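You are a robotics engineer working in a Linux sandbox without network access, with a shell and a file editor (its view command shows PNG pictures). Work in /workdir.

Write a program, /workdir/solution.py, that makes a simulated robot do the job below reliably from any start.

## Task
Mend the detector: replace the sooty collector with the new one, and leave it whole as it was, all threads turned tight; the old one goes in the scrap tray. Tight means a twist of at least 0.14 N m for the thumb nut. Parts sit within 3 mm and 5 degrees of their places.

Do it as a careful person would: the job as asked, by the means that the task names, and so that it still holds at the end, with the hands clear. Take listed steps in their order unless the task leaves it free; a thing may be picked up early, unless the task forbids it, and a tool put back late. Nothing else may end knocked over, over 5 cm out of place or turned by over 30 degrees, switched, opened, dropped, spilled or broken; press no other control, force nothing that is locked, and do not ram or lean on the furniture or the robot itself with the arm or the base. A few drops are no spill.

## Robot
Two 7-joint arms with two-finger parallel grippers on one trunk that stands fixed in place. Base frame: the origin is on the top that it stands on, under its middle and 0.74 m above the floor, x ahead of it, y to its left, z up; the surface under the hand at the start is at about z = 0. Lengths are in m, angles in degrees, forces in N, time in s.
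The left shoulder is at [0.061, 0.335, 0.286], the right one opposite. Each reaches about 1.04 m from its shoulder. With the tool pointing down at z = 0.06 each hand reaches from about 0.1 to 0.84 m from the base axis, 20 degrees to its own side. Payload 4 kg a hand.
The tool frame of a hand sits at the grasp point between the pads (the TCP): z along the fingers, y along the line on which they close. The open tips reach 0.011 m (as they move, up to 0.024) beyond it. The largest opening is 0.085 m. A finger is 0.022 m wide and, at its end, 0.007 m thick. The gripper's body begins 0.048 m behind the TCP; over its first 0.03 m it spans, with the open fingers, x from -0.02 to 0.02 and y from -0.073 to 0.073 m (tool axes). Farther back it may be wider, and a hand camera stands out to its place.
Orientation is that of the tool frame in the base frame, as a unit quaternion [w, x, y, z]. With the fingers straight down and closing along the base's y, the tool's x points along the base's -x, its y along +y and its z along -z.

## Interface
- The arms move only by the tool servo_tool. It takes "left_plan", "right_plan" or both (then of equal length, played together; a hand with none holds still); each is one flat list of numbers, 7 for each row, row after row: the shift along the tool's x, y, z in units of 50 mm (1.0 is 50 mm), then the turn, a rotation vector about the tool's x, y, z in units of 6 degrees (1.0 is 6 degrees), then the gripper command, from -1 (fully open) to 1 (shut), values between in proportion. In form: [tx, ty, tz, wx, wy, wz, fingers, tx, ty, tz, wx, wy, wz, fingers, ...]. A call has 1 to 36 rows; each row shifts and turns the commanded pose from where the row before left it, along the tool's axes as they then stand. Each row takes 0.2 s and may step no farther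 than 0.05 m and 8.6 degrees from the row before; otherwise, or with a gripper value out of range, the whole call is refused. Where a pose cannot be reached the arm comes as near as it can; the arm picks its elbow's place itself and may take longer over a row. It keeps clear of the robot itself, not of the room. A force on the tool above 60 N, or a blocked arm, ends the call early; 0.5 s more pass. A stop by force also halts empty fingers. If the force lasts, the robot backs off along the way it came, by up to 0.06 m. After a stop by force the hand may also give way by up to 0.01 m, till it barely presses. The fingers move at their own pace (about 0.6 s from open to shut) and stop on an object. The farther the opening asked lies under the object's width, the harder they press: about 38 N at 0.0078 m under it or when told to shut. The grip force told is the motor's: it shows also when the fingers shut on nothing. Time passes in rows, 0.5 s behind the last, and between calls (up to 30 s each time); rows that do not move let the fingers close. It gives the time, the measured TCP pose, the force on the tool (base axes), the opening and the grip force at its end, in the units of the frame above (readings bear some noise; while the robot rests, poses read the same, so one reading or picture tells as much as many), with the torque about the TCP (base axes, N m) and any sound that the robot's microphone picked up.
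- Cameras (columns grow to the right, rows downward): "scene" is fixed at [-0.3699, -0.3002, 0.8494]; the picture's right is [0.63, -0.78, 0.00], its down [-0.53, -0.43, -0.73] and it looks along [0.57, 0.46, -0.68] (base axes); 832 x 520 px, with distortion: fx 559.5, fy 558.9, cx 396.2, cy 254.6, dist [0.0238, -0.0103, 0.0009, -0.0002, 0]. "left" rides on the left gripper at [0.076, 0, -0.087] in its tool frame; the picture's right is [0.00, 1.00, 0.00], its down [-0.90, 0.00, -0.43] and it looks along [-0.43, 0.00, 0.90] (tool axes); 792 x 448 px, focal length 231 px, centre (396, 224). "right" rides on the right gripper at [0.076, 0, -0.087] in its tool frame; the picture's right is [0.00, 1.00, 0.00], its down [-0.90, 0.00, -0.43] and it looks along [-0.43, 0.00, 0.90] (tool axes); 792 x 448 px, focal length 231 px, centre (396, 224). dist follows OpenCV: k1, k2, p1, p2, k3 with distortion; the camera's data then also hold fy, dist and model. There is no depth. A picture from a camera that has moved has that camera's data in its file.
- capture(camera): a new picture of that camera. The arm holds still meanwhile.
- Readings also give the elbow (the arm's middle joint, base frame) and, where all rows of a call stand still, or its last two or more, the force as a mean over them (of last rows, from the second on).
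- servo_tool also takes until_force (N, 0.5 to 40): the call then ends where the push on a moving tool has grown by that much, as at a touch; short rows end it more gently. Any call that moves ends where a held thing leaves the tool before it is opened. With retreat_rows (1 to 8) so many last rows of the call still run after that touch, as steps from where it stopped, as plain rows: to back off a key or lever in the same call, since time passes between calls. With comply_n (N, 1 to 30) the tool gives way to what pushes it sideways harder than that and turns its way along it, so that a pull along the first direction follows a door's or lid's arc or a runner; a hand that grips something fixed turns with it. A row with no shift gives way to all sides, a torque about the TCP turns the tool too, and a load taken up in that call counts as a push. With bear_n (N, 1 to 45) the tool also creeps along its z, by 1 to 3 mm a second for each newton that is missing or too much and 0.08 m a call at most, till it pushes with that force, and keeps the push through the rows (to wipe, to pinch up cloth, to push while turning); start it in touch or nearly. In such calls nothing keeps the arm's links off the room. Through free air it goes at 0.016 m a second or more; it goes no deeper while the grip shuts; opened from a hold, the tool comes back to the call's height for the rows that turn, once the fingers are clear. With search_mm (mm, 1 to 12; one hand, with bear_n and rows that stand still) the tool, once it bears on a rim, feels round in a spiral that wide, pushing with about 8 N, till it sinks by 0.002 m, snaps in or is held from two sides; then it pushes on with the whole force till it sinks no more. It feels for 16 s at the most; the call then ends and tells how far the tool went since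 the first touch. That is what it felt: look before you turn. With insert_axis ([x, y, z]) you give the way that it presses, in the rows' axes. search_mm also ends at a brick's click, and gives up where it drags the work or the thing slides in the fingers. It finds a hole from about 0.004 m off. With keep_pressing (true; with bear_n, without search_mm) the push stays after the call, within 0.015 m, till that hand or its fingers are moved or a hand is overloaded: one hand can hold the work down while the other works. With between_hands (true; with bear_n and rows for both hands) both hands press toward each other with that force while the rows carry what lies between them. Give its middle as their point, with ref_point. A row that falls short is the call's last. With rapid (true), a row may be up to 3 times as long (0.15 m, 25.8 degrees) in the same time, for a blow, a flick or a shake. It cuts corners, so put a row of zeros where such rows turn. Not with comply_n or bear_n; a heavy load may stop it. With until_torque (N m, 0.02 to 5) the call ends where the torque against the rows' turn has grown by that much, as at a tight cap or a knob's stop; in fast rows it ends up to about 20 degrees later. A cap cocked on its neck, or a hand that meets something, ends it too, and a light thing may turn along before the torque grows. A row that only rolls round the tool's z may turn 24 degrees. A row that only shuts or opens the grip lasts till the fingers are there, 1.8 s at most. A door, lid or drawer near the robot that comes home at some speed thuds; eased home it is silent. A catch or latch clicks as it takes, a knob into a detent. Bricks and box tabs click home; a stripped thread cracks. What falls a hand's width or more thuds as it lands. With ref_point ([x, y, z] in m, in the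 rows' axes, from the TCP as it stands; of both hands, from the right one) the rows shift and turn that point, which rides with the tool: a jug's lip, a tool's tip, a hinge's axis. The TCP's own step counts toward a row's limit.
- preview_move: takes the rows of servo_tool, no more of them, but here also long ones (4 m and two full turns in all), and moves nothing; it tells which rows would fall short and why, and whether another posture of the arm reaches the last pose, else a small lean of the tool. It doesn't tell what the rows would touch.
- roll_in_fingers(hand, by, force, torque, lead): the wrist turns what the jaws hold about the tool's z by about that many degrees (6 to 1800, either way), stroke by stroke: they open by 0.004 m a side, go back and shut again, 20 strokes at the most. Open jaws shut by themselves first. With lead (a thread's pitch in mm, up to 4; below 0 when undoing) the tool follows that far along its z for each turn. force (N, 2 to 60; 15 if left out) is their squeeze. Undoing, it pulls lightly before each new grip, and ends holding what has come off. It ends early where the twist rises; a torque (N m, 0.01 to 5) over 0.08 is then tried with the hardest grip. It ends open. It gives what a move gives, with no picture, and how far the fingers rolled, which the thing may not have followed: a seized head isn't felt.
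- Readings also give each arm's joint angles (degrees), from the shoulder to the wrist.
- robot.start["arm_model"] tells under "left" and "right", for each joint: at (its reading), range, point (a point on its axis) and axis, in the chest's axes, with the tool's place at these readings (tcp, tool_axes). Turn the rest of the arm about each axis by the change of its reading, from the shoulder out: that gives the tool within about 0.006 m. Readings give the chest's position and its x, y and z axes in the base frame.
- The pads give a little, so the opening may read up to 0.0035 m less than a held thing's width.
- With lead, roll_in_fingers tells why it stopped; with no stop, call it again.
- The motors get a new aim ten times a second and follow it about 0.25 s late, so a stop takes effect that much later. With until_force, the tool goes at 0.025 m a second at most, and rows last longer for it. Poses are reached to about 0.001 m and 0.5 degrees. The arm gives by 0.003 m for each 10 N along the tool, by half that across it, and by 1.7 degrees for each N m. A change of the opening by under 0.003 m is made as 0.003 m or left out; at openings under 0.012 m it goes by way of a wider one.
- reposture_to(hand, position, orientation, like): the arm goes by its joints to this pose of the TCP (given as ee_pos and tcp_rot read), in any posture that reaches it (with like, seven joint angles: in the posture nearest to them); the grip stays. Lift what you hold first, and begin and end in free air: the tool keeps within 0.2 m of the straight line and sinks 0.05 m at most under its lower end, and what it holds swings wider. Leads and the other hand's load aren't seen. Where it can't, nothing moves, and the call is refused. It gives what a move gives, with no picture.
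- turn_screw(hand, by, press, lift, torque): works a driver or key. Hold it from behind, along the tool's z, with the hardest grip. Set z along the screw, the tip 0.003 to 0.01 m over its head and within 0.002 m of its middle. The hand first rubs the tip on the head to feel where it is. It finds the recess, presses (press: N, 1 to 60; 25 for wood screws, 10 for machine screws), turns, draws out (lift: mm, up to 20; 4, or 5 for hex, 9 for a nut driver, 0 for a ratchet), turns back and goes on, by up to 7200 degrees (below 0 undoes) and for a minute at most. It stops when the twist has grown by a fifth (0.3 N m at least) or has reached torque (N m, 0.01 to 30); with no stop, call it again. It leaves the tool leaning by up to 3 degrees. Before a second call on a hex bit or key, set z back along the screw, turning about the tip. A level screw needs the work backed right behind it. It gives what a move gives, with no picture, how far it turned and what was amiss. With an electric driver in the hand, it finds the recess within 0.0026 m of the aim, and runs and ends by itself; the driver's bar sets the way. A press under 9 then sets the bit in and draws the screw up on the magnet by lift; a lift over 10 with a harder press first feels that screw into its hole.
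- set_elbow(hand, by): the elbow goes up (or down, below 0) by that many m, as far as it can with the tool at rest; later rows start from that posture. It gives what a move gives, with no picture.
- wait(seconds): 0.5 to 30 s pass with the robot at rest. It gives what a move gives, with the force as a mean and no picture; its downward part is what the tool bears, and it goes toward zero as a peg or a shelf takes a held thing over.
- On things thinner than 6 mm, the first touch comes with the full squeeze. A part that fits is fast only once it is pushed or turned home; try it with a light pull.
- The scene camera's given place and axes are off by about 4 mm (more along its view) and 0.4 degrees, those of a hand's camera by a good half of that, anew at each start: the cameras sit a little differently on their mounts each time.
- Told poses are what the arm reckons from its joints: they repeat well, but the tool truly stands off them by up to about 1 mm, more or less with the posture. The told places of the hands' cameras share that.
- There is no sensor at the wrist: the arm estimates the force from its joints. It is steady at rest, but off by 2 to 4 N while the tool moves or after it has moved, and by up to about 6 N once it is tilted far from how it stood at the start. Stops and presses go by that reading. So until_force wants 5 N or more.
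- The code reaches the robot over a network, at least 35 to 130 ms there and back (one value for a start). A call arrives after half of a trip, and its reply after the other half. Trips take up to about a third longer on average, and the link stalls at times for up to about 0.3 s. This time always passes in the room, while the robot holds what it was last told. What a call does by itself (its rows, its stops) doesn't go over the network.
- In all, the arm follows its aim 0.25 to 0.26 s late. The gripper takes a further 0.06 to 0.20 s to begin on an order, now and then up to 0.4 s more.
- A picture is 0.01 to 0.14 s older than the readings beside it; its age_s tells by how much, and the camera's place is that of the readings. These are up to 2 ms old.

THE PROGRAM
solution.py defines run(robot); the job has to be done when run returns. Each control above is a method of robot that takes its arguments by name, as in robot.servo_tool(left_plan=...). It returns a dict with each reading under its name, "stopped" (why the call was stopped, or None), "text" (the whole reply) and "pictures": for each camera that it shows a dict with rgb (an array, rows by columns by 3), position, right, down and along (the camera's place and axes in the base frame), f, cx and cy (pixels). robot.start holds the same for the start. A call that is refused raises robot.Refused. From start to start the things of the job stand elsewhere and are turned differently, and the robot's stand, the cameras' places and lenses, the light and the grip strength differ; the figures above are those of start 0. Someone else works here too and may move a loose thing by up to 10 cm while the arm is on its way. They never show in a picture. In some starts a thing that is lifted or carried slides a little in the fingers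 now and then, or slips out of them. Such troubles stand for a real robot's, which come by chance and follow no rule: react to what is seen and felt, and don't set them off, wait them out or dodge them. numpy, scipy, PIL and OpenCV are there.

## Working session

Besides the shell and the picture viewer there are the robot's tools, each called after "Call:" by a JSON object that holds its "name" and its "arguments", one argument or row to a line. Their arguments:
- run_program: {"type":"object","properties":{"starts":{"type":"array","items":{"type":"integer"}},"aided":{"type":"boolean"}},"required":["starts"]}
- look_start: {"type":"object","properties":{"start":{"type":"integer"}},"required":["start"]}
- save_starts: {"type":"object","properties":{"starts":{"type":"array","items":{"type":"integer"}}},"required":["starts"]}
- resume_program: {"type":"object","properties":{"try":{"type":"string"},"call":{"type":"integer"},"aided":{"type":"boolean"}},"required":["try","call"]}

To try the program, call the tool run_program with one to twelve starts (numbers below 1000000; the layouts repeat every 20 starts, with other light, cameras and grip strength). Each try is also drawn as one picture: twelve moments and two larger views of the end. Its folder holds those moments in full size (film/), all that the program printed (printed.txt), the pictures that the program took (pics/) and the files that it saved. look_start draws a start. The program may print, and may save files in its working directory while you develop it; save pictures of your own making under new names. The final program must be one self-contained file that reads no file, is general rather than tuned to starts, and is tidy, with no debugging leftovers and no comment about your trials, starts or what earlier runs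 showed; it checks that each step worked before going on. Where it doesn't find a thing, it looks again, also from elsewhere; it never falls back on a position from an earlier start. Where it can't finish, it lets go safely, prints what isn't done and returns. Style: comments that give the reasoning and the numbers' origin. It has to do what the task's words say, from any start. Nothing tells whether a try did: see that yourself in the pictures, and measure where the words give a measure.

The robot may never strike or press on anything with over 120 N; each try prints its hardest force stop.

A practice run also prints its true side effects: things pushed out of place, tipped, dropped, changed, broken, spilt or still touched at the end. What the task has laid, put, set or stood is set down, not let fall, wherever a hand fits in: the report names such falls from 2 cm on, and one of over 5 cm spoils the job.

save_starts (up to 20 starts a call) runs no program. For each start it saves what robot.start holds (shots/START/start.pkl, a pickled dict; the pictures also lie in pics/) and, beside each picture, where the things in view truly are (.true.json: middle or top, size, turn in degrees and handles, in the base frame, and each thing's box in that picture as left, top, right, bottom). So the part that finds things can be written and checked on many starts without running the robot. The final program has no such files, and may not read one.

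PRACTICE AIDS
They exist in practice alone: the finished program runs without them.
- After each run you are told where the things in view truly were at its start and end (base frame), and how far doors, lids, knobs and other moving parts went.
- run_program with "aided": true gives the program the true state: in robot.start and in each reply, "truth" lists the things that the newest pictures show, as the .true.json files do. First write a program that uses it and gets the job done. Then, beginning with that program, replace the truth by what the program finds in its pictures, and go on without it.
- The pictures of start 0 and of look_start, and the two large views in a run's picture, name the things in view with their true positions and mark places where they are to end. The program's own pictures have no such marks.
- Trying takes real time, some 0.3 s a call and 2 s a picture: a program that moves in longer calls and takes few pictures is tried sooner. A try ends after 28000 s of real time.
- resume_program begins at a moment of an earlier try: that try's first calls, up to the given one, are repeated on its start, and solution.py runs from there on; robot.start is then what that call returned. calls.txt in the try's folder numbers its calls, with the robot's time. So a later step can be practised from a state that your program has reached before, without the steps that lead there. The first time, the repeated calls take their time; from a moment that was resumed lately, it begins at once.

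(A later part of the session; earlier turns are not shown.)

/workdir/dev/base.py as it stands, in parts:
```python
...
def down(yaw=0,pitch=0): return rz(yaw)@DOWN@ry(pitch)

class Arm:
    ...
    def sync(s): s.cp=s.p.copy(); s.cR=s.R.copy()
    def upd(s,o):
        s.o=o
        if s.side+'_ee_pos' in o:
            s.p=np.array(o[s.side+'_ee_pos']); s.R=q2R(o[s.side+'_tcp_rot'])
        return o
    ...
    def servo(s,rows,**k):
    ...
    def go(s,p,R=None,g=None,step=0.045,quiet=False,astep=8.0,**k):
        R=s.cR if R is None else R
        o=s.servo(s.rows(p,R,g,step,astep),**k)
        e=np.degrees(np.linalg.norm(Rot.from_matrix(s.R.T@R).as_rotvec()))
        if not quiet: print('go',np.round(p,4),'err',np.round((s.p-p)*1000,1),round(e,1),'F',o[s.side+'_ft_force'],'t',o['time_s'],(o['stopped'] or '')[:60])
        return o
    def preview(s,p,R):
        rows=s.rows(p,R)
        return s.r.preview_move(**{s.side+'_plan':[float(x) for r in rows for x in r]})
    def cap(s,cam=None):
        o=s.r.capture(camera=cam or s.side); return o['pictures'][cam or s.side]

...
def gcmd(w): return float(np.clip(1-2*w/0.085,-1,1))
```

View /tmp/a.png

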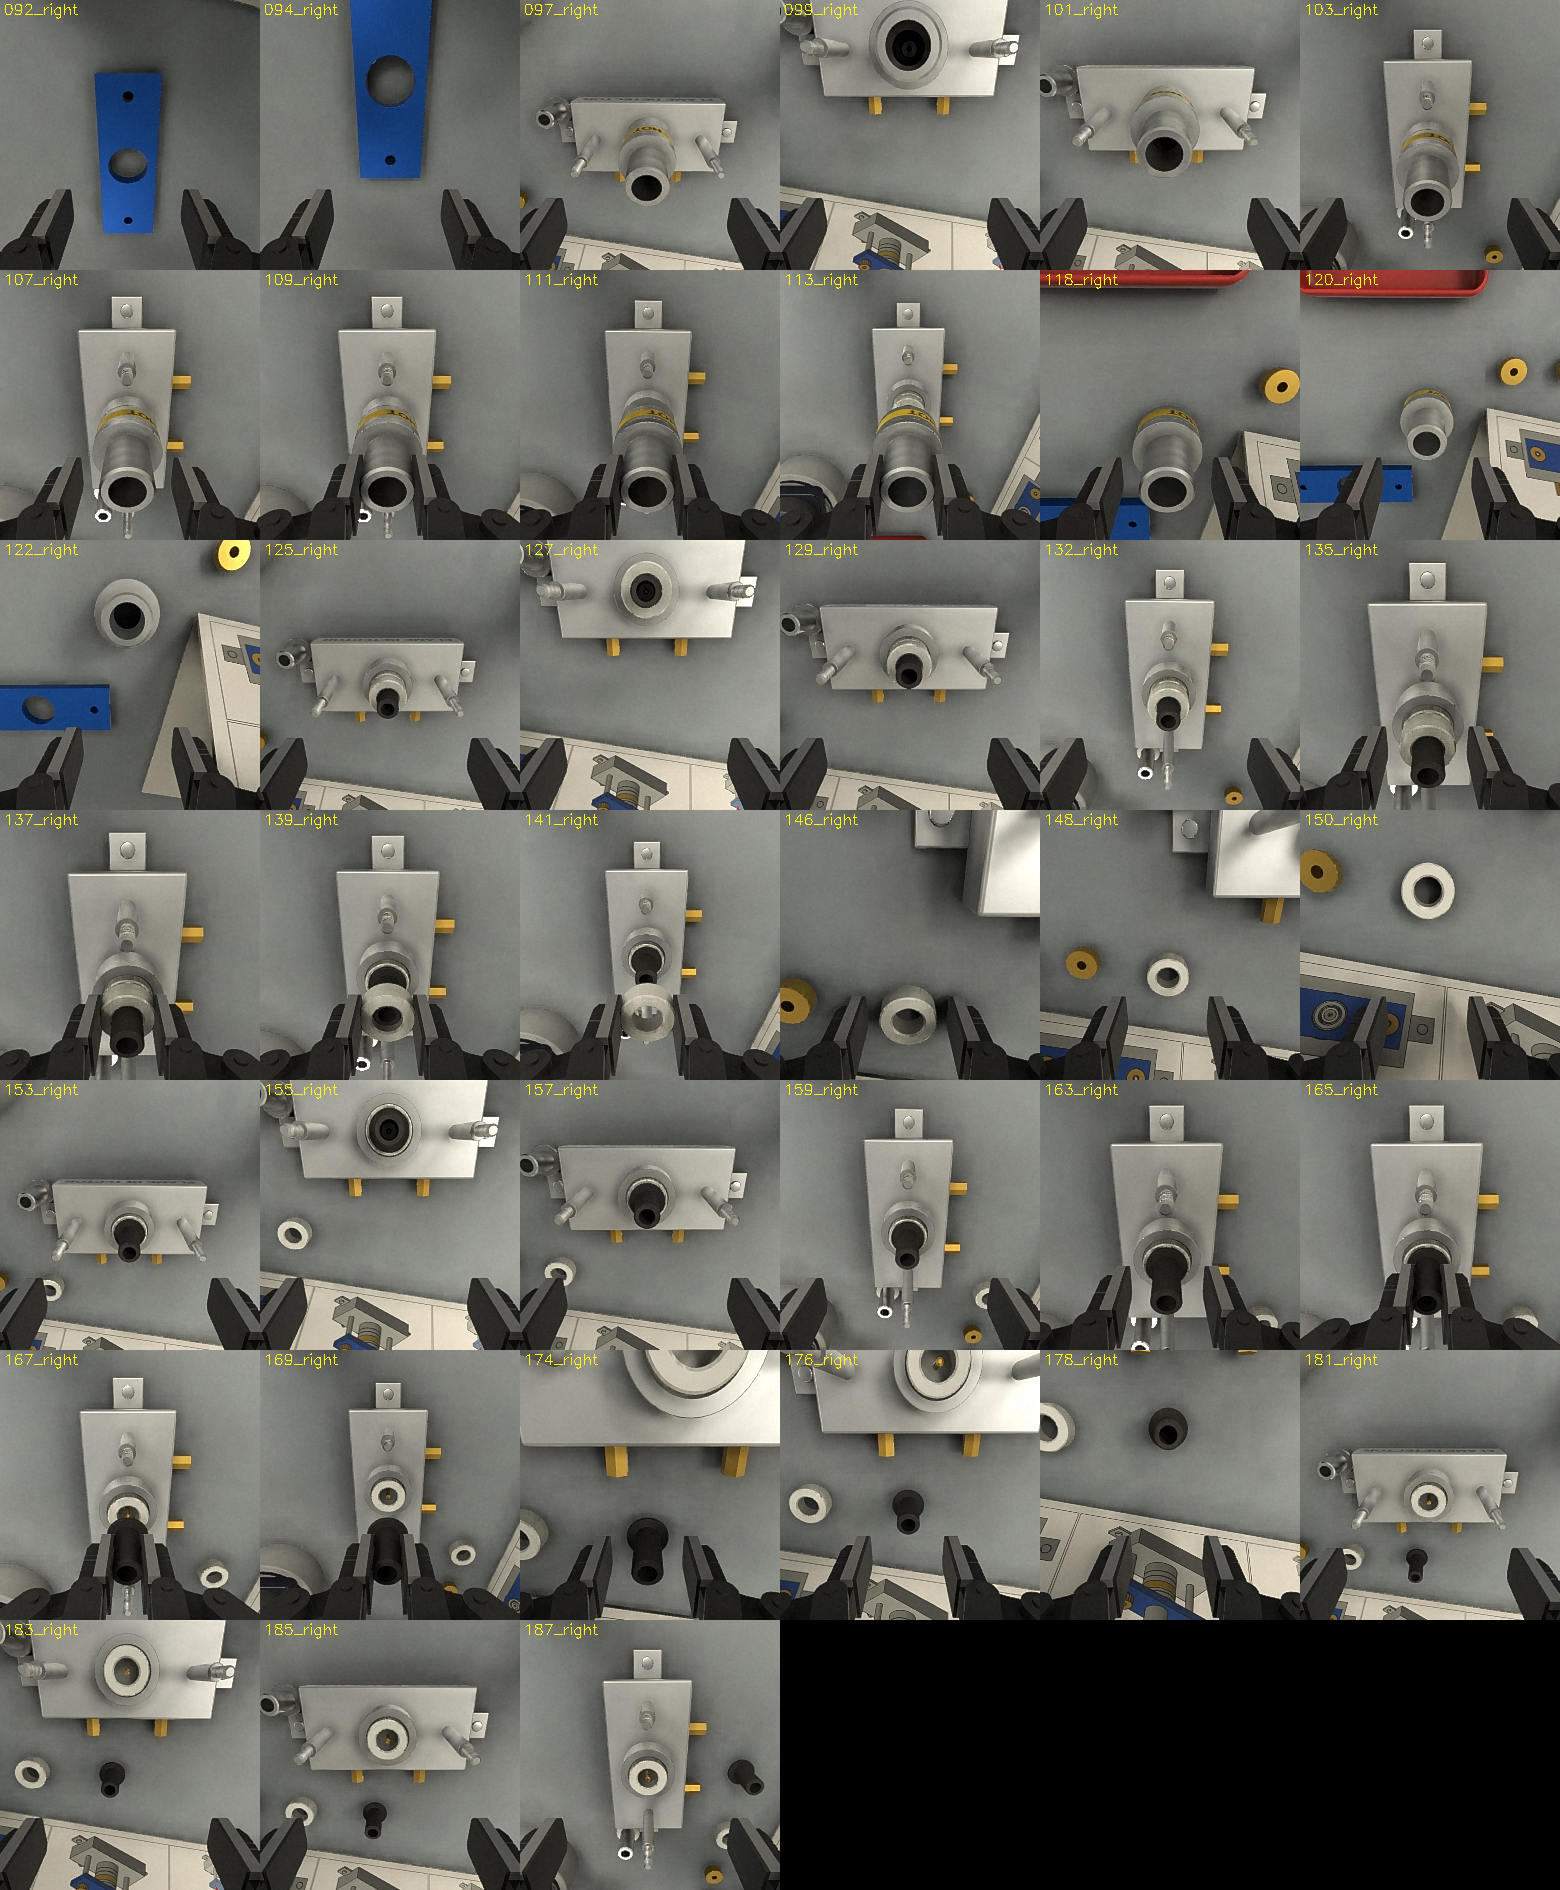

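```bash
cd /workdir; cat dev/e11.py; echo -----; cat dev/e12.py; echo ----; head -c 5000 runs/013_start0/printed.txt
```

```text
def run(robot):
    A=Arm(robot,'right')
    def grip(g): A.servo([[0]*6+[g]])
    def nut(): return min([t for t in A.o['truth'] if 'nut' in t['name']],key=lambda t:np.linalg.norm(np.array(t['centre'])-A.p))
    def yaw(R): return round(float(np.degrees(np.arctan2(-R[1,0],-R[0,0]))),1)
    def step(d,n):
        for i in range(n):
            o=A.servo([[0,0,0,0,0,d/6,A.g],[0]*6+[A.g],[0]*6+[A.g]])
            t=nut(); print(d,'cmd',yaw(A.cR),'meas',yaw(A.R),'nut',t['yaw'],t['centre'][2],'Mz',o['right_moment'][2],'Fz',o['right_ft_force'][2],o['right_opening'],[l for l in o['text'].split('\n') if 'sound' in l or 'hear' in l or 'stop' in l])
    A.go([0.25,0.0,0.3],down(0));A.go([0.138,0.185,0.16],down(-60),g=gcmd(0.04)); A.cap(); A.go([0.138,0.185,0.116],step=0.02)
    step(-2,3); step(2,3); grip(1); print('gripped')
    step(-2,14); step(-10,3); step(10,3); step(2,14); step(3,20); step(10,4)
    grip(gcmd(0.04)); print('open'); step(2,1); A.go(A.cp+[0,0,0.04]); print(A.o['text'])
-----
def run(robot):
    A=Arm(robot,'right')
    def grip(g): A.servo([[0]*6+[g]])
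    def nut(): return min([t for t in A.o['truth'] if 'nut' in t['name']],key=lambda t:np.linalg.norm(np.array(t['centre'])-A.p))
    def yaw(R): return round(float(np.degrees(np.arctan2(-R[1,0],-R[0,0]))),1)
    def P(tag):
        o=A.o;t=nut(); print(tag,'meas',yaw(A.R),'nut',t['yaw'],t['foot_top_z'],'Mz',o['right_moment'][2],'Fz',o['right_ft_force'][2],o['right_opening'],[l[:70] for l in o['text'].split('\n') if not l.startswith(('left','right','chest','time'))])
    def turn(d,n,**k):
        A.servo([[0,0,0,0,0,d/6,A.g]]*n,**k)
        if A.o['stopped']: A.cR=down(yaw(A.R))
        P(f'turn {d}x{n} {k}')
    A.go([0.25,0.0,0.3],down(0));A.go([0.138,0.185,0.16],down(0),g=gcmd(0.04)); A.cap(); A.go([0.138,0.185,0.116],step=0.02)
    grip(1); P('gripped')
    for th in (0.1,0.15,0.2,0.3,0.45):
        back=60-yaw(A.cR); turn(back/10,10)
        turn(5,36,until_torque=th)
    grip(gcmd(0.04)); A.go(A.cp+[0,0,0.04]); A.go([0.138,0.085,0.16],down(0)); A.go([0.138,0.085,0.116],step=0.02)
    A.upd(robot.roll_in_fingers(hand='right',by=-90,lead=-1.0,torque=0.5,force=15)); P('undo')
    for th in (0.1,0.15,0.2,0.3,0.45,0.7):
        A.upd(robot.roll_in_fingers(hand='right',by=360,lead=1.0,torque=th,force=15)); P(f'roll {th}')
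    A.sync(); A.go(A.cp+[0,0,0.04],g=gcmd(0.04))
----
go [0.25 0.   0.3 ] err [-0.5 -0.3  0.1] 0.2 F [1.8, 0.0, 0.7] t 1.4 
go [0.138 0.185 0.16 ] err [-0.1 -0.5 -1.7] 0.2 F [0.3, -0.6, -0.6] t 3.7 
go [0.138 0.185 0.116] err [ 0.4 -0.2 -0.3] 0.2 F [-1.1, 0.3, 0.5] t 5.1 
-2 cmd -58.0 meas -58.2 nut -90.0 0.097 Mz 0.12 Fz 1.8 0.0408 []
-2 cmd -56.0 meas -55.8 nut -90.0 0.097 Mz 0.11 Fz 1.1 0.0408 []
-2 cmd -54.0 meas -54.1 nut -90.0 0.097 Mz 0.11 Fz 1.6 0.0408 []
2 cmd -56.0 meas -55.8 nut -90.0 0.097 Mz 0.09 Fz 0.7 0.0408 []
2 cmd -58.0 meas -58.2 nut -90.0 0.097 Mz 0.09 Fz 0.4 0.0408 []
2 cmd -60.0 meas -60.1 nut -90.0 0.097 Mz 0.09 Fz -0.4 0.0408 []
gripped
-2 cmd -58.0 meas -58.0 nut -88.0 0.097 Mz 0.0 Fz 1.6 0.022 []
-2 cmd -56.0 meas -55.9 nut -86.0 0.097 Mz -0.07 Fz 1.1 0.022 []
-2 cmd -54.0 meas -54.1 nut -84.0 0.097 Mz -0.05 Fz 1.3 0.022 []
-2 cmd -52.0 meas -52.0 nut -82.0 0.097 Mz -0.05 Fz 1.0 0.022 []
-2 cmd -50.0 meas -49.9 nut -80.0 0.097 Mz -0.03 Fz 2.6 0.022 []
-2 cmd -48.0 meas -48.2 nut -78.0 0.097 Mz -0.02 Fz 1.1 0.022 []
-2 cmd -46.0 meas -45.9 nut -76.0 0.097 Mz 0.02 Fz 0.9 0.022 []
-2 cmd -44.0 meas -43.9 nut -74.0 0.097 Mz 0.03 Fz 0.0 0.022 []
-2 cmd -42.0 meas -42.2 nut -72.0 0.097 Mz 0.05 Fz 0.8 0.022 []
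-2 cmd -40.0 meas -39.9 nut -70.0 0.097 Mz 0.0 Fz 0.6 0.022 []
-2 cmd -38.0 meas -38.2 nut -68.0 0.097 Mz -0.04 Fz 0.4 0.022 []
-2 cmd -36.0 meas -36.2 nut -66.0 0.097 Mz 0.06 Fz 2.0 0.022 []
-2 cmd -34.0 meas -33.9 nut -64.0 0.097 Mz 0.1 Fz 1.6 0.022 []
-2 cmd -32.0 meas -32.3 nut -62.0 0.097 Mz 0.06 Fz 2.0 0.022 []
-10 cmd -22.0 meas -22.0 nut -52.0 0.097 Mz 0.06 Fz 1.6 0.022 []
-10 cmd -12.0 meas -12.1 nut -42.0 0.097 Mz 0.08 Fz 1.2 0.022 []
-10 cmd -2.0 meas -2.1 nut -32.0 0.097 Mz 0.08 Fz 1.4 0.022 []
10 cmd -12.0 meas -12.1 nut -42.0 0.097 Mz -0.03 Fz 0.9 0.022 []
10 cmd -22.0 meas -21.9 nut -52.0 0.097 Mz 0.09 Fz 0.6 0.022 []
10 cmd -32.0 meas -32.0 nut -62.0 0.097 Mz 0.09 Fz 0.5 0.022 []
2 cmd -34.0 meas -33.9 nut -64.0 0.097 Mz 0.07 Fz 1.2 0.022 []
2 cmd -36.0 meas -35.9 nut -66.0 0.097 Mz 0.08 Fz 1.9 0.022 []
2 cmd -38.0 meas -38.0 nut -68.0 0.097 Mz 0.11 Fz 0.9 0.022 []
2 cmd -40.0 meas -40.2 nut -70.0 0.097 Mz 0.07 Fz -0.6 0.022 []
2 cmd -42.0 meas -41.9 nut -72.0 0.097 Mz 0.07 Fz -0.6 0.022 []
2 cmd -44.0 meas -44.0 nut -74.0 0.097 Mz 0.13 Fz 1.2 0.022 []
2 cmd -46.0 meas -45.8 nut -76.0 0.097 Mz 0.15 Fz 0.8 0.022 []
2 cmd -48.0 meas -48.0 nut -78.0 0.097 Mz 0.04 Fz 1.8 0.022 []
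2 cmd -50.0 meas -50.1 nut -80.0 0.097 Mz 0.06 Fz 2.1 0.022 []
2 cmd -52.0 meas -51.8 nut -82.0 0.097 Mz 0.08 Fz 2.7 0.022 []
2 cmd -54.0 meas -53.7 nut -84.0 0.097 Mz 0.13 Fz 1.7 0.022 []
2 cmd -56.0 meas -55.8 nut -86.0 0.097 Mz 0.1 Fz 1.6 0.022 []
2 cmd -58.0 meas -58.0 nut -88.0 0.097 Mz 0.12 Fz 0.6 0.022 []
2 cmd -60.0 meas -60.0 nut -90.0 0.097 Mz 0.05 Fz -1.0 0.022 []
3 cmd -63.0 meas -63.1 nut -93.0 0.097 Mz 0.12 Fz -0.5 0.022 []
3 cmd -66.0 meas -65.7 nut -96.0 0.097 Mz 0.15 Fz -0.6 0.022 []
3 cmd -69.0 meas -68.9 nut -99.0 0.097 Mz 0.12 Fz 0.5 0.022 []
3 cmd -72.0 meas -71.9 nut -102.0 0.097 Mz 0.13 Fz 0.0 0.022 []
3 cmd -75.0 meas -74.9 nut -105.0 0.097 Mz 0.1 Fz 0.7 0.022 []
3 cmd -78.0 meas -78.0 nut -108.0 0.097 Mz 0.14 Fz 0.4 0.022 []
3 cmd -81.0 meas -80.9 nut -111.0 0.097 Mz 0.16 Fz 1.1 0.022 []
3 cmd -84.0 meas -83.8 nut -114.0 0.097 Mz 0.12 Fz -1.2 0.022 []
3 cmd -87.0 meas -86.9 nut -117.0 0.097 Mz 0.09 Fz -3.9 0.022 []
3 cmd -90.0 meas -89.8 nut -120.0 0.097 Mz 0.18 Fz -3.1 0.022 []
3 cmd -93.0 meas -92.9 nut -123.0 0.097 Mz 0.06 Fz -3.1 0.022 []
3 cmd -96.0 meas -95.7 nut -125.0 0.097 Mz 0.06 Fz -3.0 0.022 []
3 cmd -99.0 meas -98.9 nut -129.0 0.097 Mz 0.07 Fz -3.4 0.022 []
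3 cmd -102.0 meas -101.8 nut -131.0 0.097 Mz 0.13 Fz -3.9 0.022 []
3 cmd -105.0 meas -105.0 nut -134.0 0.097 Mz 0.12 Fz -3.6 0.022 []
3 cmd -108.0 meas -107.8 nut -137.0 0.097 Mz 0.09 Fz -1.3 0.022 []
3 cmd -111.0 meas -110.8 nut -140.0 0.097 Mz 0.03 Fz -2.1 0.022 []
3 cmd -114.0 meas -113.8 nut -143.0 0.097 Mz 0.05 Fz -3.0 0.022 []
3 cmd -117.0 meas -116.7 nut -144.0 0.097 Mz 0.02 Fz -1.5 0.022 []
3 cmd -120.0 meas -120.0 nut -145.0 0.097 Mz -0.01 Fz -4.5 0.0216 []
10 cmd -130.0 meas -129.9 nut -146.0 0.097 Mz 0.05 Fz -1.3 0.0212 []
10 cmd -140.0 meas -139.7 nut -154.0 0.097 Mz 0.17 Fz -1.4 0.0212 []
10 cmd -150.0 meas -149.7 nut -164.0 0.097 Mz 0.05 Fz 0.1 0.0212 []
10 cmd -160.0 meas -159.7 nut -173.0 0.097 Mz 0.06 Fz 0.7 0.0212 []
open
2 cmd -162.0 meas -161.8 nut -173.0 0.097 Mz 0.01 Fz 1.4 0.0404 []
go [0.138 0.185 0.156] err [ 0.4  0.2 -0.2] 0.4 F [2.1, 0.2, 0.9] t 91.5 
time_s: 91.5
left_ee_pos: [0.4346, 0.4521, 0.3962]
left_tcp_rot: [0.0, -0.001, 1.0, 0.0]
left_ft_force: [-0.5, -0.2, 0.0]
left_moment: [0.02, -0.1, -0.01]
left_opening: 0.0852
left_grip_force: 0.1
left_joint angles: [13.4, 12.1, 41.3, 78.9, -8.0, 91.9, -153.1]
left_elbow: [0.1521, 0.315, 0.6958]
right_ee_pos: [0.1384, 0.1852, 0.1558]
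right_tcp_rot: [-0.002, 0.987, 0.159, -0.001]
right_ft_force: [2.1, 0.2, 0.9]
right_moment: [0.08, 0.21, -0.09]
right_opening: 0.0404
right_grip_force: 0
```

```bash
cd /workdir; cat > dev/e13.py <<'EOF'
def run(robot):
    A=Arm(robot,'right')
    def grip(g): A.servo([[0]*6+[g]])
    def nut(): return min([t for t in A.o['truth'] if 'nut' in t['name']],key=lambda t:np.linalg.norm(np.array(t['centre'])-A.p))
    def yaw(R): return round(float(np.degrees(np.arctan2(-R[1,0],-R[0,0]))),1)
    def P(tag):
        o=A.o;t=nut(); print(tag,'t',o['time_s'],'meas',yaw(A.R),np.round(A.p,4),'nut',t['yaw'],t['foot_top_z'],'M',o['right_moment'],'F',o['right_ft_force'],o['right_opening'],o['right_joint angles'],[l[:110] for l in o['text'].split('\n') if not l.startswith(('left','right','chest','time'))])
    def turn(d,n,**k):
        A.servo([[0,0,0,0,0,d/6,A.g]]*n,**k)
        if A.o['stopped']: A.cR=down(yaw(A.R))
        P(f'turn {d}x{n} {k}')
    A.go([0.25,0.0,0.3],down(0));A.go([0.138,0.185,0.16],down(-30),g=gcmd(0.04)); A.cap(); A.go([0.138,0.185,0.116],step=0.02)
    grip(1); P('gripped')
    for th in (0.1,0.15,0.2,0.25,0.3,0.45):
        back=30-yaw(A.cR); turn(-back/12,12)
        turn(5,36,until_torque=th)
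    grip(gcmd(0.04)); A.go(A.cp+[0,0,0.04]); A.go([0.138,0.085,0.16],down(0)); A.go([0.138,0.085,0.116],step=0.02)
    P('second')
    A.upd(robot.roll_in_fingers(hand='right',by=-90,lead=-1.0,torque=0.5,force=15)); P('undo')
    for th in (0.1,0.15,0.2,0.3,0.45,0.7,2.0):
        A.upd(robot.roll_in_fingers(hand='right',by=360,lead=1.0,torque=th,force=15)); P(f'roll {th}')
    A.sync(); A.g=gcmd(0.04); A.go(A.cp+[0,0,0.04]); P('end')
EOF
cat dev/base.py dev/e13.py > solution.py
```

```text
(no output)
```

Call:
{"name": "run_program", "arguments": {
  "starts": [0],
  "aided": true
}}

```text
start 0: the program ran to its end; ended at 283 s after 30 calls; force stops 0; side effects: none; picture: runs/015_start0/film.png
truly, at the start (base frame, m): new collector middle [0.115, 0.047, 0.022], turned -99.0 degrees; detector chimney middle [0.138, 0.135, 0.083], turned -90.0 degrees; clamp plate middle [0.138, 0.135, 0.085], turned -90.0 degrees; thumb nut middle [0.138, 0.185, 0.097], turned -90.0 degrees; thumb nut middle [0.138, 0.085, 0.097], turned -90.0 degrees; scrap tray top [0.118, -0.165, 0.004], turned -90.0 degrees; leaflet middle [0.392, 0.1, 0.133], turned -102.0 degrees; scrap tray middle [0.118, -0.165, 0.013], turned -90.0 degrees
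truly, at the end (base frame, m): new collector middle [0.115, 0.047, 0.022], turned -99.0 degrees; detector chimney middle [0.138, 0.135, 0.083], turned -90.0 degrees; clamp plate middle [0.137, 0.135, 0.085], turned -90.0 degrees; thumb nut middle [0.138, 0.185, 0.097], turned 179.0 degrees; thumb nut middle [0.138, 0.085, 0.097], turned -156.0 degrees; scrap tray top [0.118, -0.165, 0.004], turned -90.0 degrees; leaflet middle [0.392, 0.1, 0.133], turned -102.0 degrees; scrap tray middle [0.118, -0.165, 0.013], turned -90.0 degrees
.3] 0.4 F [1.6, 2.1, 1.7] t 74.2 
go [0.138 0.085 0.116] err [ 0.4  0.2 -0.2] 0.3 F [1.0, -0.5, 0.7] t 75.4 
second t 75.4 meas -0.0 [0.1384 0.0852 0.1158] nut -90.0 [0.09, 0.104] M [0.07, 0.2, 0.15] F [1.0, -0.5, 0.7] 0.0404 [72.2, 29.7, -9.7, 107.1, 6.9, 43.5, 94.3] []
undo t 83.0 meas 90.3 [0.138  0.0857 0.1163] nut 0.0 [0.09, 0.104] M [-0.24, -0.03, 0.01] F [0.3, 2.2, 0.2] 0.0328 [47.6, 38.7, -48.0, 106.2, 36.4, 51.5, 157.2] ['fingers rolled: -90.0', 'strokes: 2']
roll 0.1 t 95.4 meas 66.9 [0.1383 0.0855 0.1162] nut -24.0 [0.09, 0.104] M [0.17, 0.09, -0.05] F [0.6, -0.5, 1.1] 0.0328 [50.9, 36.5, -42.4, 106.3, 32.1, 49.5, 137.7] ['fingers rolled: 18.0', 'strokes: 2', 'stopped: the twist at the wrist rose to the torque asked for']
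roll 0.15 t 108.1 meas 41.9 [0.1385 0.0854 0.1163] nut -50.0 [0.09, 0.104] M [0.13, 0.17, -0.04] F [2.0, 0.0, -0.4] 0.0328 [54.6, 34.6, -36.3, 106.3, 27.4, 47.8, 117.1] ['fingers rolled: 17.0', 'strokes: 2', 'stopped: the twist at the wrist rose to the torque asked for']
roll 0.2 t 120.7 meas 16.6 [0.1387 0.0852 0.1163] nut -76.0 [0.09, 0.104] M [-0.08, 0.26, -0.08] F [2.3, 1.3, -0.4] 0.0328 [58.6, 32.9, -30.1, 106.5, 22.6, 46.4, 96.0] ['fingers rolled: 17.0', 'strokes: 2', 'stopped: the twist at the wrist rose to the torque asked for']
roll 0.3 t 160.4 meas -136.3 [0.1378 0.0847 0.1143] nut -147.0 [0.09, 0.104] M [0.01, 0.33, -0.12] F [1.9, 1.1, 0.5] 0.0332 [82.0, 29.1, 3.5, 107.8, -2.0, 42.8, -33.7] ['fingers rolled: 322.0', 'strokes: 5', 'stopped: the twist at the wrist rose to the torque asked for']
roll 0.45 t 211.9 meas -136.1 [0.1381 0.0849 0.1146] nut -146.0 [0.09, 0.104] M [-0.2, 0.12, -0.1] F [1.3, 1.7, 1.0] 0.0324 [76.0, 29.4, -4.3, 107.4, 2.8, 43.0, -37.9] ['fingers rolled: 360.0', 'strokes: 7']
roll 0.7 t 250.1 meas 149.9 [0.1376 0.0851 0.1142] nut -152.0 [0.09, 0.104] M [0.1, 0.16, 0.06] F [0.1, -0.1, 0.3] 0.0324 [88.2, 29.4, 13.0, 107.8, -9.8, 43.6, -99.9] ['fingers rolled: 235.0', 'strokes: 5', 'stopped: it turns too hard, or the strokes slip, at about 0.51 N m']
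roll 2.0 t 281.2 meas 150.1 [0.138  0.0849 0.1144] nut -156.0 [0.09, 0.104] M [0.11, 0.13, 0.06] F [0.5, -0.3, -0.2] 0.0324 [86.1, 29.3, 10.4, 107.9, -8.4, 43.3, -100.8] ['fingers rolled: 360.0', 'strokes: 3']
go [0.138  0.0849 0.1544] err [ 0.1  0.  -0.1] 0.0 F [0.4, -1.3, 1.2] t 282.6 
end t 282.6 meas 150.1 [0.1381 0.0849 0.1543] nut -156.0 [0.09, 0.104] M [0.32, 0.06, -0.09] F [0.4, -1.3, 1.2] 0.0404 [86.8, 25.3, 11.2, 105.1, -7.1, 49.9, -101.9] []
```

```bash
cd /workdir; head -22 runs/015_start0/printed.txt | cut -c1-330
```

```text
go [0.25 0.   0.3 ] err [-0.5 -0.3  0.1] 0.2 F [1.8, 0.0, 0.7] t 1.4 
go [0.138 0.185 0.16 ] err [1.1 0.4 1. ] 0.2 F [0.4, -0.1, 1.3] t 4.0 
go [0.138 0.185 0.116] err [0.6 0.1 0.5] 0.4 F [-0.8, 1.1, 1.5] t 5.3 
gripped t 7.3 meas -30.3 [0.1385 0.1848 0.1169] nut -90.0 [0.09, 0.104] M [0.01, -0.08, 0.11] F [-0.8, -2.3, 4.7] 0.022 [80.8, 39.4, -0.7, 86.5, 0.6, 54.2, 68.0] []
turn -5.0x12 {} t 10.4 meas 30.1 [0.1385 0.1854 0.117 ] nut -30.0 [0.09, 0.104] M [-0.02, 0.27, 0.01] F [2.3, -0.2, 3.4] 0.022 [71.2, 40.8, -17.0, 86.1, 13.6, 55.1, 118.0] []
turn 5x36 {'until_torque': 0.1} t 12.3 meas 15.7 [0.1386 0.1853 0.117 ] nut -44.0 [0.09, 0.104] M [0.34, 0.37, 0.14] F [2.2, -1.2, 0.2] 0.022 [73.0, 40.4, -13.8, 86.2, 11.0, 54.7, 105.8] ['stopped in row 4 (right hand): the torque grew by the amount asked; the commanded pose is now the measured one']
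turn -1.1916666666666667x12 {} t 15.3 meas 30.0 [0.1385 0.1854 0.117 ] nut -30.0 [0.09, 0.104] M [-0.09, 0.13, 0.01] F [1.9, 0.6, 2.1] 0.022 [70.7, 41.0, -17.9, 86.1, 14.3, 55.1, 117.4] []
turn 5x36 {'until_torque': 0.15} t 19.4 meas -28.2 [0.1385 0.1847 0.1169] nut -88.0 [0.09, 0.104] M [-0.23, 0.21, 0.11] F [2.1, 1.9, 0.5] 0.022 [79.5, 39.4, -2.8, 86.8, 2.2, 53.8, 68.7] ['stopped in row 13 (right hand): the torque grew by the amount asked; the commanded pose is now the measured on']
turn -4.8500000000000005x12 {} t 22.4 meas 30.0 [0.1385 0.1854 0.117 ] nut -30.0 [0.09, 0.104] M [-0.03, -0.31, 0.07] F [-2.5, 1.4, -0.6] 0.022 [70.4, 41.0, -18.2, 86.2, 14.5, 55.1, 117.3] []
turn 5x36 {'until_torque': 0.2} t 29.9 meas -111.6 [0.138  0.1849 0.1168] nut -157.0 [0.09, 0.104] M [0.06, -0.32, 0.05] F [-2.7, 0.2, 1.2] 0.0212 [92.7, 39.9, 19.2, 87.6, -15.2, 54.9, -0.5] ['stopped in row 29 (right hand): the torque grew by the amount asked; the commanded pose is now the measured on']
turn -11.799999999999999x12 {} t 32.9 meas 30.3 [0.1382 0.1852 0.1172] nut -15.0 [0.09, 0.104] M [0.0, -0.15, 0.02] F [-0.4, 0.4, 1.4] 0.0212 [70.1, 40.9, -18.9, 86.6, 15.2, 54.7, 116.9] []
turn 5x36 {'until_torque': 0.25} t 40.4 meas -104.0 [0.138  0.1849 0.1168] nut -149.0 [0.09, 0.104] M [0.01, 0.24, -0.01] F [1.0, 1.9, 0.9] 0.0212 [90.9, 39.6, 16.0, 87.5, -12.5, 54.4, 4.8] ['stopped in row 28 (right hand): the torque grew by the amount asked; the commanded pose is now the measured on']
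turn -11.166666666666666x12 {} t 43.4 meas 30.3 [0.1382 0.1852 0.1172] nut -15.0 [0.09, 0.104] M [-0.03, 0.1, 0.0] F [0.6, 1.2, 0.0] 0.0212 [69.8, 41.0, -19.4, 86.5, 15.7, 54.9, 116.5] []
turn 5x36 {'until_torque': 0.3} t 54.4 meas -132.9 [0.1377 0.1849 0.1167] nut -177.0 [0.09, 0.104] M [-0.07, -0.06, -0.08] F [0.3, 0.1, 1.0] 0.0212 [95.5, 40.4, 23.6, 87.7, -18.1, 55.5, -19.6] ['stopped in row 34 (right hand): the torque grew by the amount asked; the commanded pose is now the measured on']
turn -13.575000000000001x12 {} t 57.4 meas 30.1 [0.1383 0.1852 0.1171] nut -16.0 [0.09, 0.104] M [0.07, 0.16, -0.02] F [1.2, 1.0, 0.6] 0.0212 [69.1, 41.1, -20.6, 86.6, 16.6, 54.9, 115.6] []
turn 5x36 {'until_torque': 0.45} t 67.9 meas -138.5 [0.1377 0.1849 0.1167] nut 178.0 [0.09, 0.104] M [-0.25, 0.35, -0.02] F [2.8, 1.2, -0.4] 0.0212 [95.7, 40.5, 24.0, 87.6, -18.6, 55.7, -24.9] ['stopped in row 35 (right hand): the torque grew by the amount asked; the commanded pose is now the measured on']
go [0.1377 0.1849 0.1567] err [0.3 0.1 0.3] 0.3 F [0.3, 2.2, 1.8] t 70.0 
go [0.138 0.085 0.16 ] err [0.6 0.3 0.3] 0.4 F [1.6, 2.1, 1.7] t 74.2 
go [0.138 0.085 0.116] err [ 0.4  0.2 -0.2] 0.3 F [1.0, -0.5, 0.7] t 75.4 
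second t 75.4 meas -0.0 [0.1384 0.0852 0.1158] nut -90.0 [0.09, 0.104] M [0.07, 0.2, 0.15] F [1.0, -0.5, 0.7] 0.0404 [72.2, 29.7, -9.7, 107.1, 6.9, 43.5, 94.3] []
undo t 83.0 meas 90.3 [0.138  0.0857 0.1163] nut 0.0 [0.09, 0.104] M [-0.24, -0.03, 0.01] F [0.3, 2.2, 0.2] 0.0328 [47.6, 38.7, -48.0, 106.2, 36.4, 51.5, 157.2] ['fingers rolled: -90.0', 'strokes: 2']
roll 0.1 t 95.4 meas 66.9 [0.1383 0.0855 0.1162] nut -24.0 [0.09, 0.104] M [0.17, 0.09, -0.05] F [0.6, -0.5, 1.1] 0.0328 [50.9, 36.5, -42.4, 106.3, 32.1, 49.5, 137.7] ['fingers rolled: 18.0', 'strokes: 2', 'stopped: the twist at the wrist rose to the torque asked for']
```

```bash
cd /workdir; grep -v "every row" runs/004_start1/printed.txt | grep ^right | cut -c1-420; python - <<'EOF'
import pickle,numpy as np,json,glob
for s in range(20):
    st=pickle.load(open(f'/workdir/shots/{s}/start.pkl','rb'))
    T={}
    for f in glob.glob(f'/workdir/shots/{s}/pics/*.true.json'):
        d=json.load(open(f))
        d=d if isinstance(d,list) else d.get('things',d)
        for t in d: T[t['name']]=t
    L=T.get('leaflet',{})
    print(s,st['left_ee_pos'],st['right_ee_pos'],st['left_tcp_rot'],st['right_tcp_rot'],L.get('centre'),L.get('size'),L.get('yaw'))
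EOF
```

```text
right nutnear 45 right hand would fall short: row 3 (row 3: the arm would meet the robot's body; short by 0.06 m and 0.0 degrees; no clear posture reaches the last pose from here; it does with the tool turned by [-11.0, -11.0, 0.0] degrees about the base axes)
right nutnear 135 right hand would fall short: row 1, 2 (row 1: joint 6, 7 at its end (1 is at the shoulder); short by 0.021 m and 28.0 degrees; another posture of the arm reaches the last pose)
right mid 135 right hand would fall short: row 1, 2 (row 1: joint 6, 7 at its end (1 is at the shoulder); short by 0.034 m and 32.0 degrees; another posture of the arm reaches the last pose)
right nutfar -135 right hand would fall short: row 3 (row 3: the arm would meet the other arm; short by 0.07 m and 0.0 degrees; another posture of the arm reaches the last pose)
right nutfar -90 right hand would fall short: row 2, 3 (row 2: the arm would meet the other arm; short by 0.06 m and 0.0 degrees; no clear posture reaches the last pose from here; it does with the tool turned by [11.0, 11.0, 0.0] degrees about the base axes)
right nutfar 135 right hand would fall short: row 1, 2 (row 1: joint 6, 7 at its end (1 is at the shoulder); short by 0.05 m and 36.0 degrees; another posture of the arm reaches the last pose)
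0 [0.4346, 0.4521, 0.3963] [0.374, 0.0408, 0.2975] [0.0, -0.001, 1.0, 0.0] [0.0, 0.0, 1.0, 0.0] [0.392, 0.1, 0.133] [0.42, 0.193, 0.265] -102.0
1 [0.4057, 0.5594, 0.3788] [0.3758, 0.0148, 0.3097] [0.0, 0.0, 1.0, 0.0] [-0.001, 0.001, 1.0, 0.0] [0.309, 0.256, 0.133] [0.42, 0.193, 0.265] -93.0
2 [0.4314, 0.5441, 0.3124] [0.3758, 0.0138, 0.3365] [0.0, -0.001, 1.0, 0.0] [0.0, 0.0, 1.0, 0.0] [0.337, 0.163, 0.133] [0.42, 0.193, 0.265] -86.0
3 [0.3335, 0.4896, 0.3797] [0.4592, 0.0259, 0.3606] [0.0, -0.001, 1.0, 0.0] [0.0, 0.0, 1.0, 0.001] [0.377, 0.252, 0.133] [0.42, 0.193, 0.265] -93.0
4 [0.366, 0.4481, 0.3725] [0.3761, 0.0123, 0.367] [0.0, 0.0, 1.0, 0.0] [0.0, 0.0, 1.0, 0.001] [0.441, 0.111, 0.133] [0.42, 0.193, 0.265] -96.0
5 [0.428, 0.4579, 0.3826] [0.4572, -0.0504, 0.3714] [0.0, -0.001, 1.0, 0.0] [0.001, 0.0, 1.0, 0.001] [0.456, 0.03, 0.133] [0.42, 0.193, 0.265] -100.0
6 [0.4586, 0.5423, 0.3538] [0.3768, 0.0014, 0.3441] [0.0, -0.001, 1.0, 0.0] [0.0, 0.0, 1.0, 0.0] [0.304, 0.086, 0.133] [0.42, 0.193, 0.265] -86.0
7 [0.4182, 0.4667, 0.3462] [0.3728, 0.0506, 0.3203] [-0.001, 0.001, 1.0, 0.0] [0.0, 0.0, 1.0, 0.0] [0.372, 0.019, 0.133] [0.42, 0.193, 0.265] -84.0
8 [0.4137, 0.4622, 0.3032] [0.3737, 0.0389, 0.3255] [0.0, 0.0, 1.0, 0.0] [0.0, 0.002, 1.0, 0.001] [0.442, 0.056, 0.133] [0.42, 0.193, 0.265] -105.0
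9 [0.3685, 0.5072, 0.3931] [0.4571, 0.047, 0.3624] [0.0, 0.0, 1.0, 0.0] [0.0, -0.001, 1.0, 0.0] [0.45, 0.164, 0.133] [0.42, 0.193, 0.265] -81.0
10 [0.4294, 0.6541, 0.2915] [0.3753, 0.0241, 0.2709] [0.0, 0.0, 1.0, 0.0] [0.0, -0.001, 1.0, 0.0] [0.42, 0.073, 0.133] [0.42, 0.193, 0.265] -87.0
11 [0.4263, 0.5445, 0.3067] [0.3733, 0.0477, 0.2712] [0.0, 0.0, 1.0, 0.0] [0.0, 0.0, 1.0, 0.0] [0.455, 0.137, 0.133] [0.42, 0.193, 0.265] -94.0
12 [0.4183, 0.4671, 0.3372] [0.3753, 0.0254, 0.307] [0.0, 0.0, 1.0, 0.0] [0.0, 0.0, 1.0, 0.0] [0.464, 0.118, 0.133] [0.42, 0.193, 0.265] -101.0
13 [0.3986, 0.3691, 0.3157] [0.3747, -0.0327, 0.3018] [0.001, -0.001, 1.0, 0.0] [0.0, 0.0, 1.0, 0.0] [0.446, 0.186, 0.133] [0.42, 0.193, 0.265] -84.0
14 [0.3779, 0.5587, 0.3308] [0.3717, 0.0591, 0.2714] [0.0, 0.0, 1.0, 0.0] [0.0, 0.0, 1.0, 0.0] [0.343, 0.192, 0.133] [0.42, 0.193, 0.265] -91.0
15 [0.4586, 0.5651, 0.3253] [0.3696, 0.0696, 0.3931] [0.0, 0.0, 1.0, 0.0] [0.0, -0.001, 1.0, 0.001] [0.346, 0.171, 0.133] [0.42, 0.193, 0.265] -107.0
16 [0.4163, 0.5983, 0.3122] [0.3761, 0.002, 0.3076] [0.0, 0.0, 1.0, 0.0] [0.0, 0.0, 1.0, 0.0] [0.359, 0.214, 0.133] [0.42, 0.193, 0.265] -101.0
17 [0.4319, 0.616, 0.3165] [0.3718, 0.0547, 0.3547] [0.0, 0.001, 1.0, 0.0] [-0.001, 0.0, 1.0, 0.0] [0.456, 0.194, 0.133] [0.42, 0.193, 0.265] -104.0
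18 [0.3407, 0.5264, 0.3836] [0.3753, 0.0283, 0.2714] [0.0, -0.001, 1.0, -0.001] [0.0, 0.0, 1.0, 0.0] [0.426, 0.1, 0.133] [0.42, 0.193, 0.265] -84.0
19 [0.4551, -0.0647, 0.4011] [0.3868, -0.4929, 0.3888] [0.0, 0.0, 1.0, 0.0] [0.0, 0.0, 1.0, 0.0] None None None
```

```bash
cd /workdir; cat > dev/e14.py <<'EOF'
def run(robot):
    st=robot.start
    side=min(('left','right'),key=lambda s:abs(st[s+'_ee_pos'][1]))
    A=Arm(robot,side)
    A.go([A.p[0],A.p[1],max(A.p[2],0.33)],down(0)); A.go([0.18,0,0.33],down(0)); A.cap(); robot.capture(camera='scene')
    o=robot.capture(camera=side)
    T={t['name']:t for t in o['truth']+st['truth']}
    c=np.array(T['detector chimney']['centre'][:2]); sg=np.sign(c[1])
    A.go([*c,0.25],down(0))
    for yaw in (0,-75*sg,-150*sg,75*sg):
        if yaw*sg>0:
            A.go([*c,0.16],down(-40*sg))
        t=A.preview([*c,0.16],down(yaw))['text']; print(yaw,t)
        if 'every row' in t:
            A.go([*c,0.16],down(yaw)); A.cap()
EOF
cat dev/base.py dev/e14.py > solution.py
```

```text
(no output)
```

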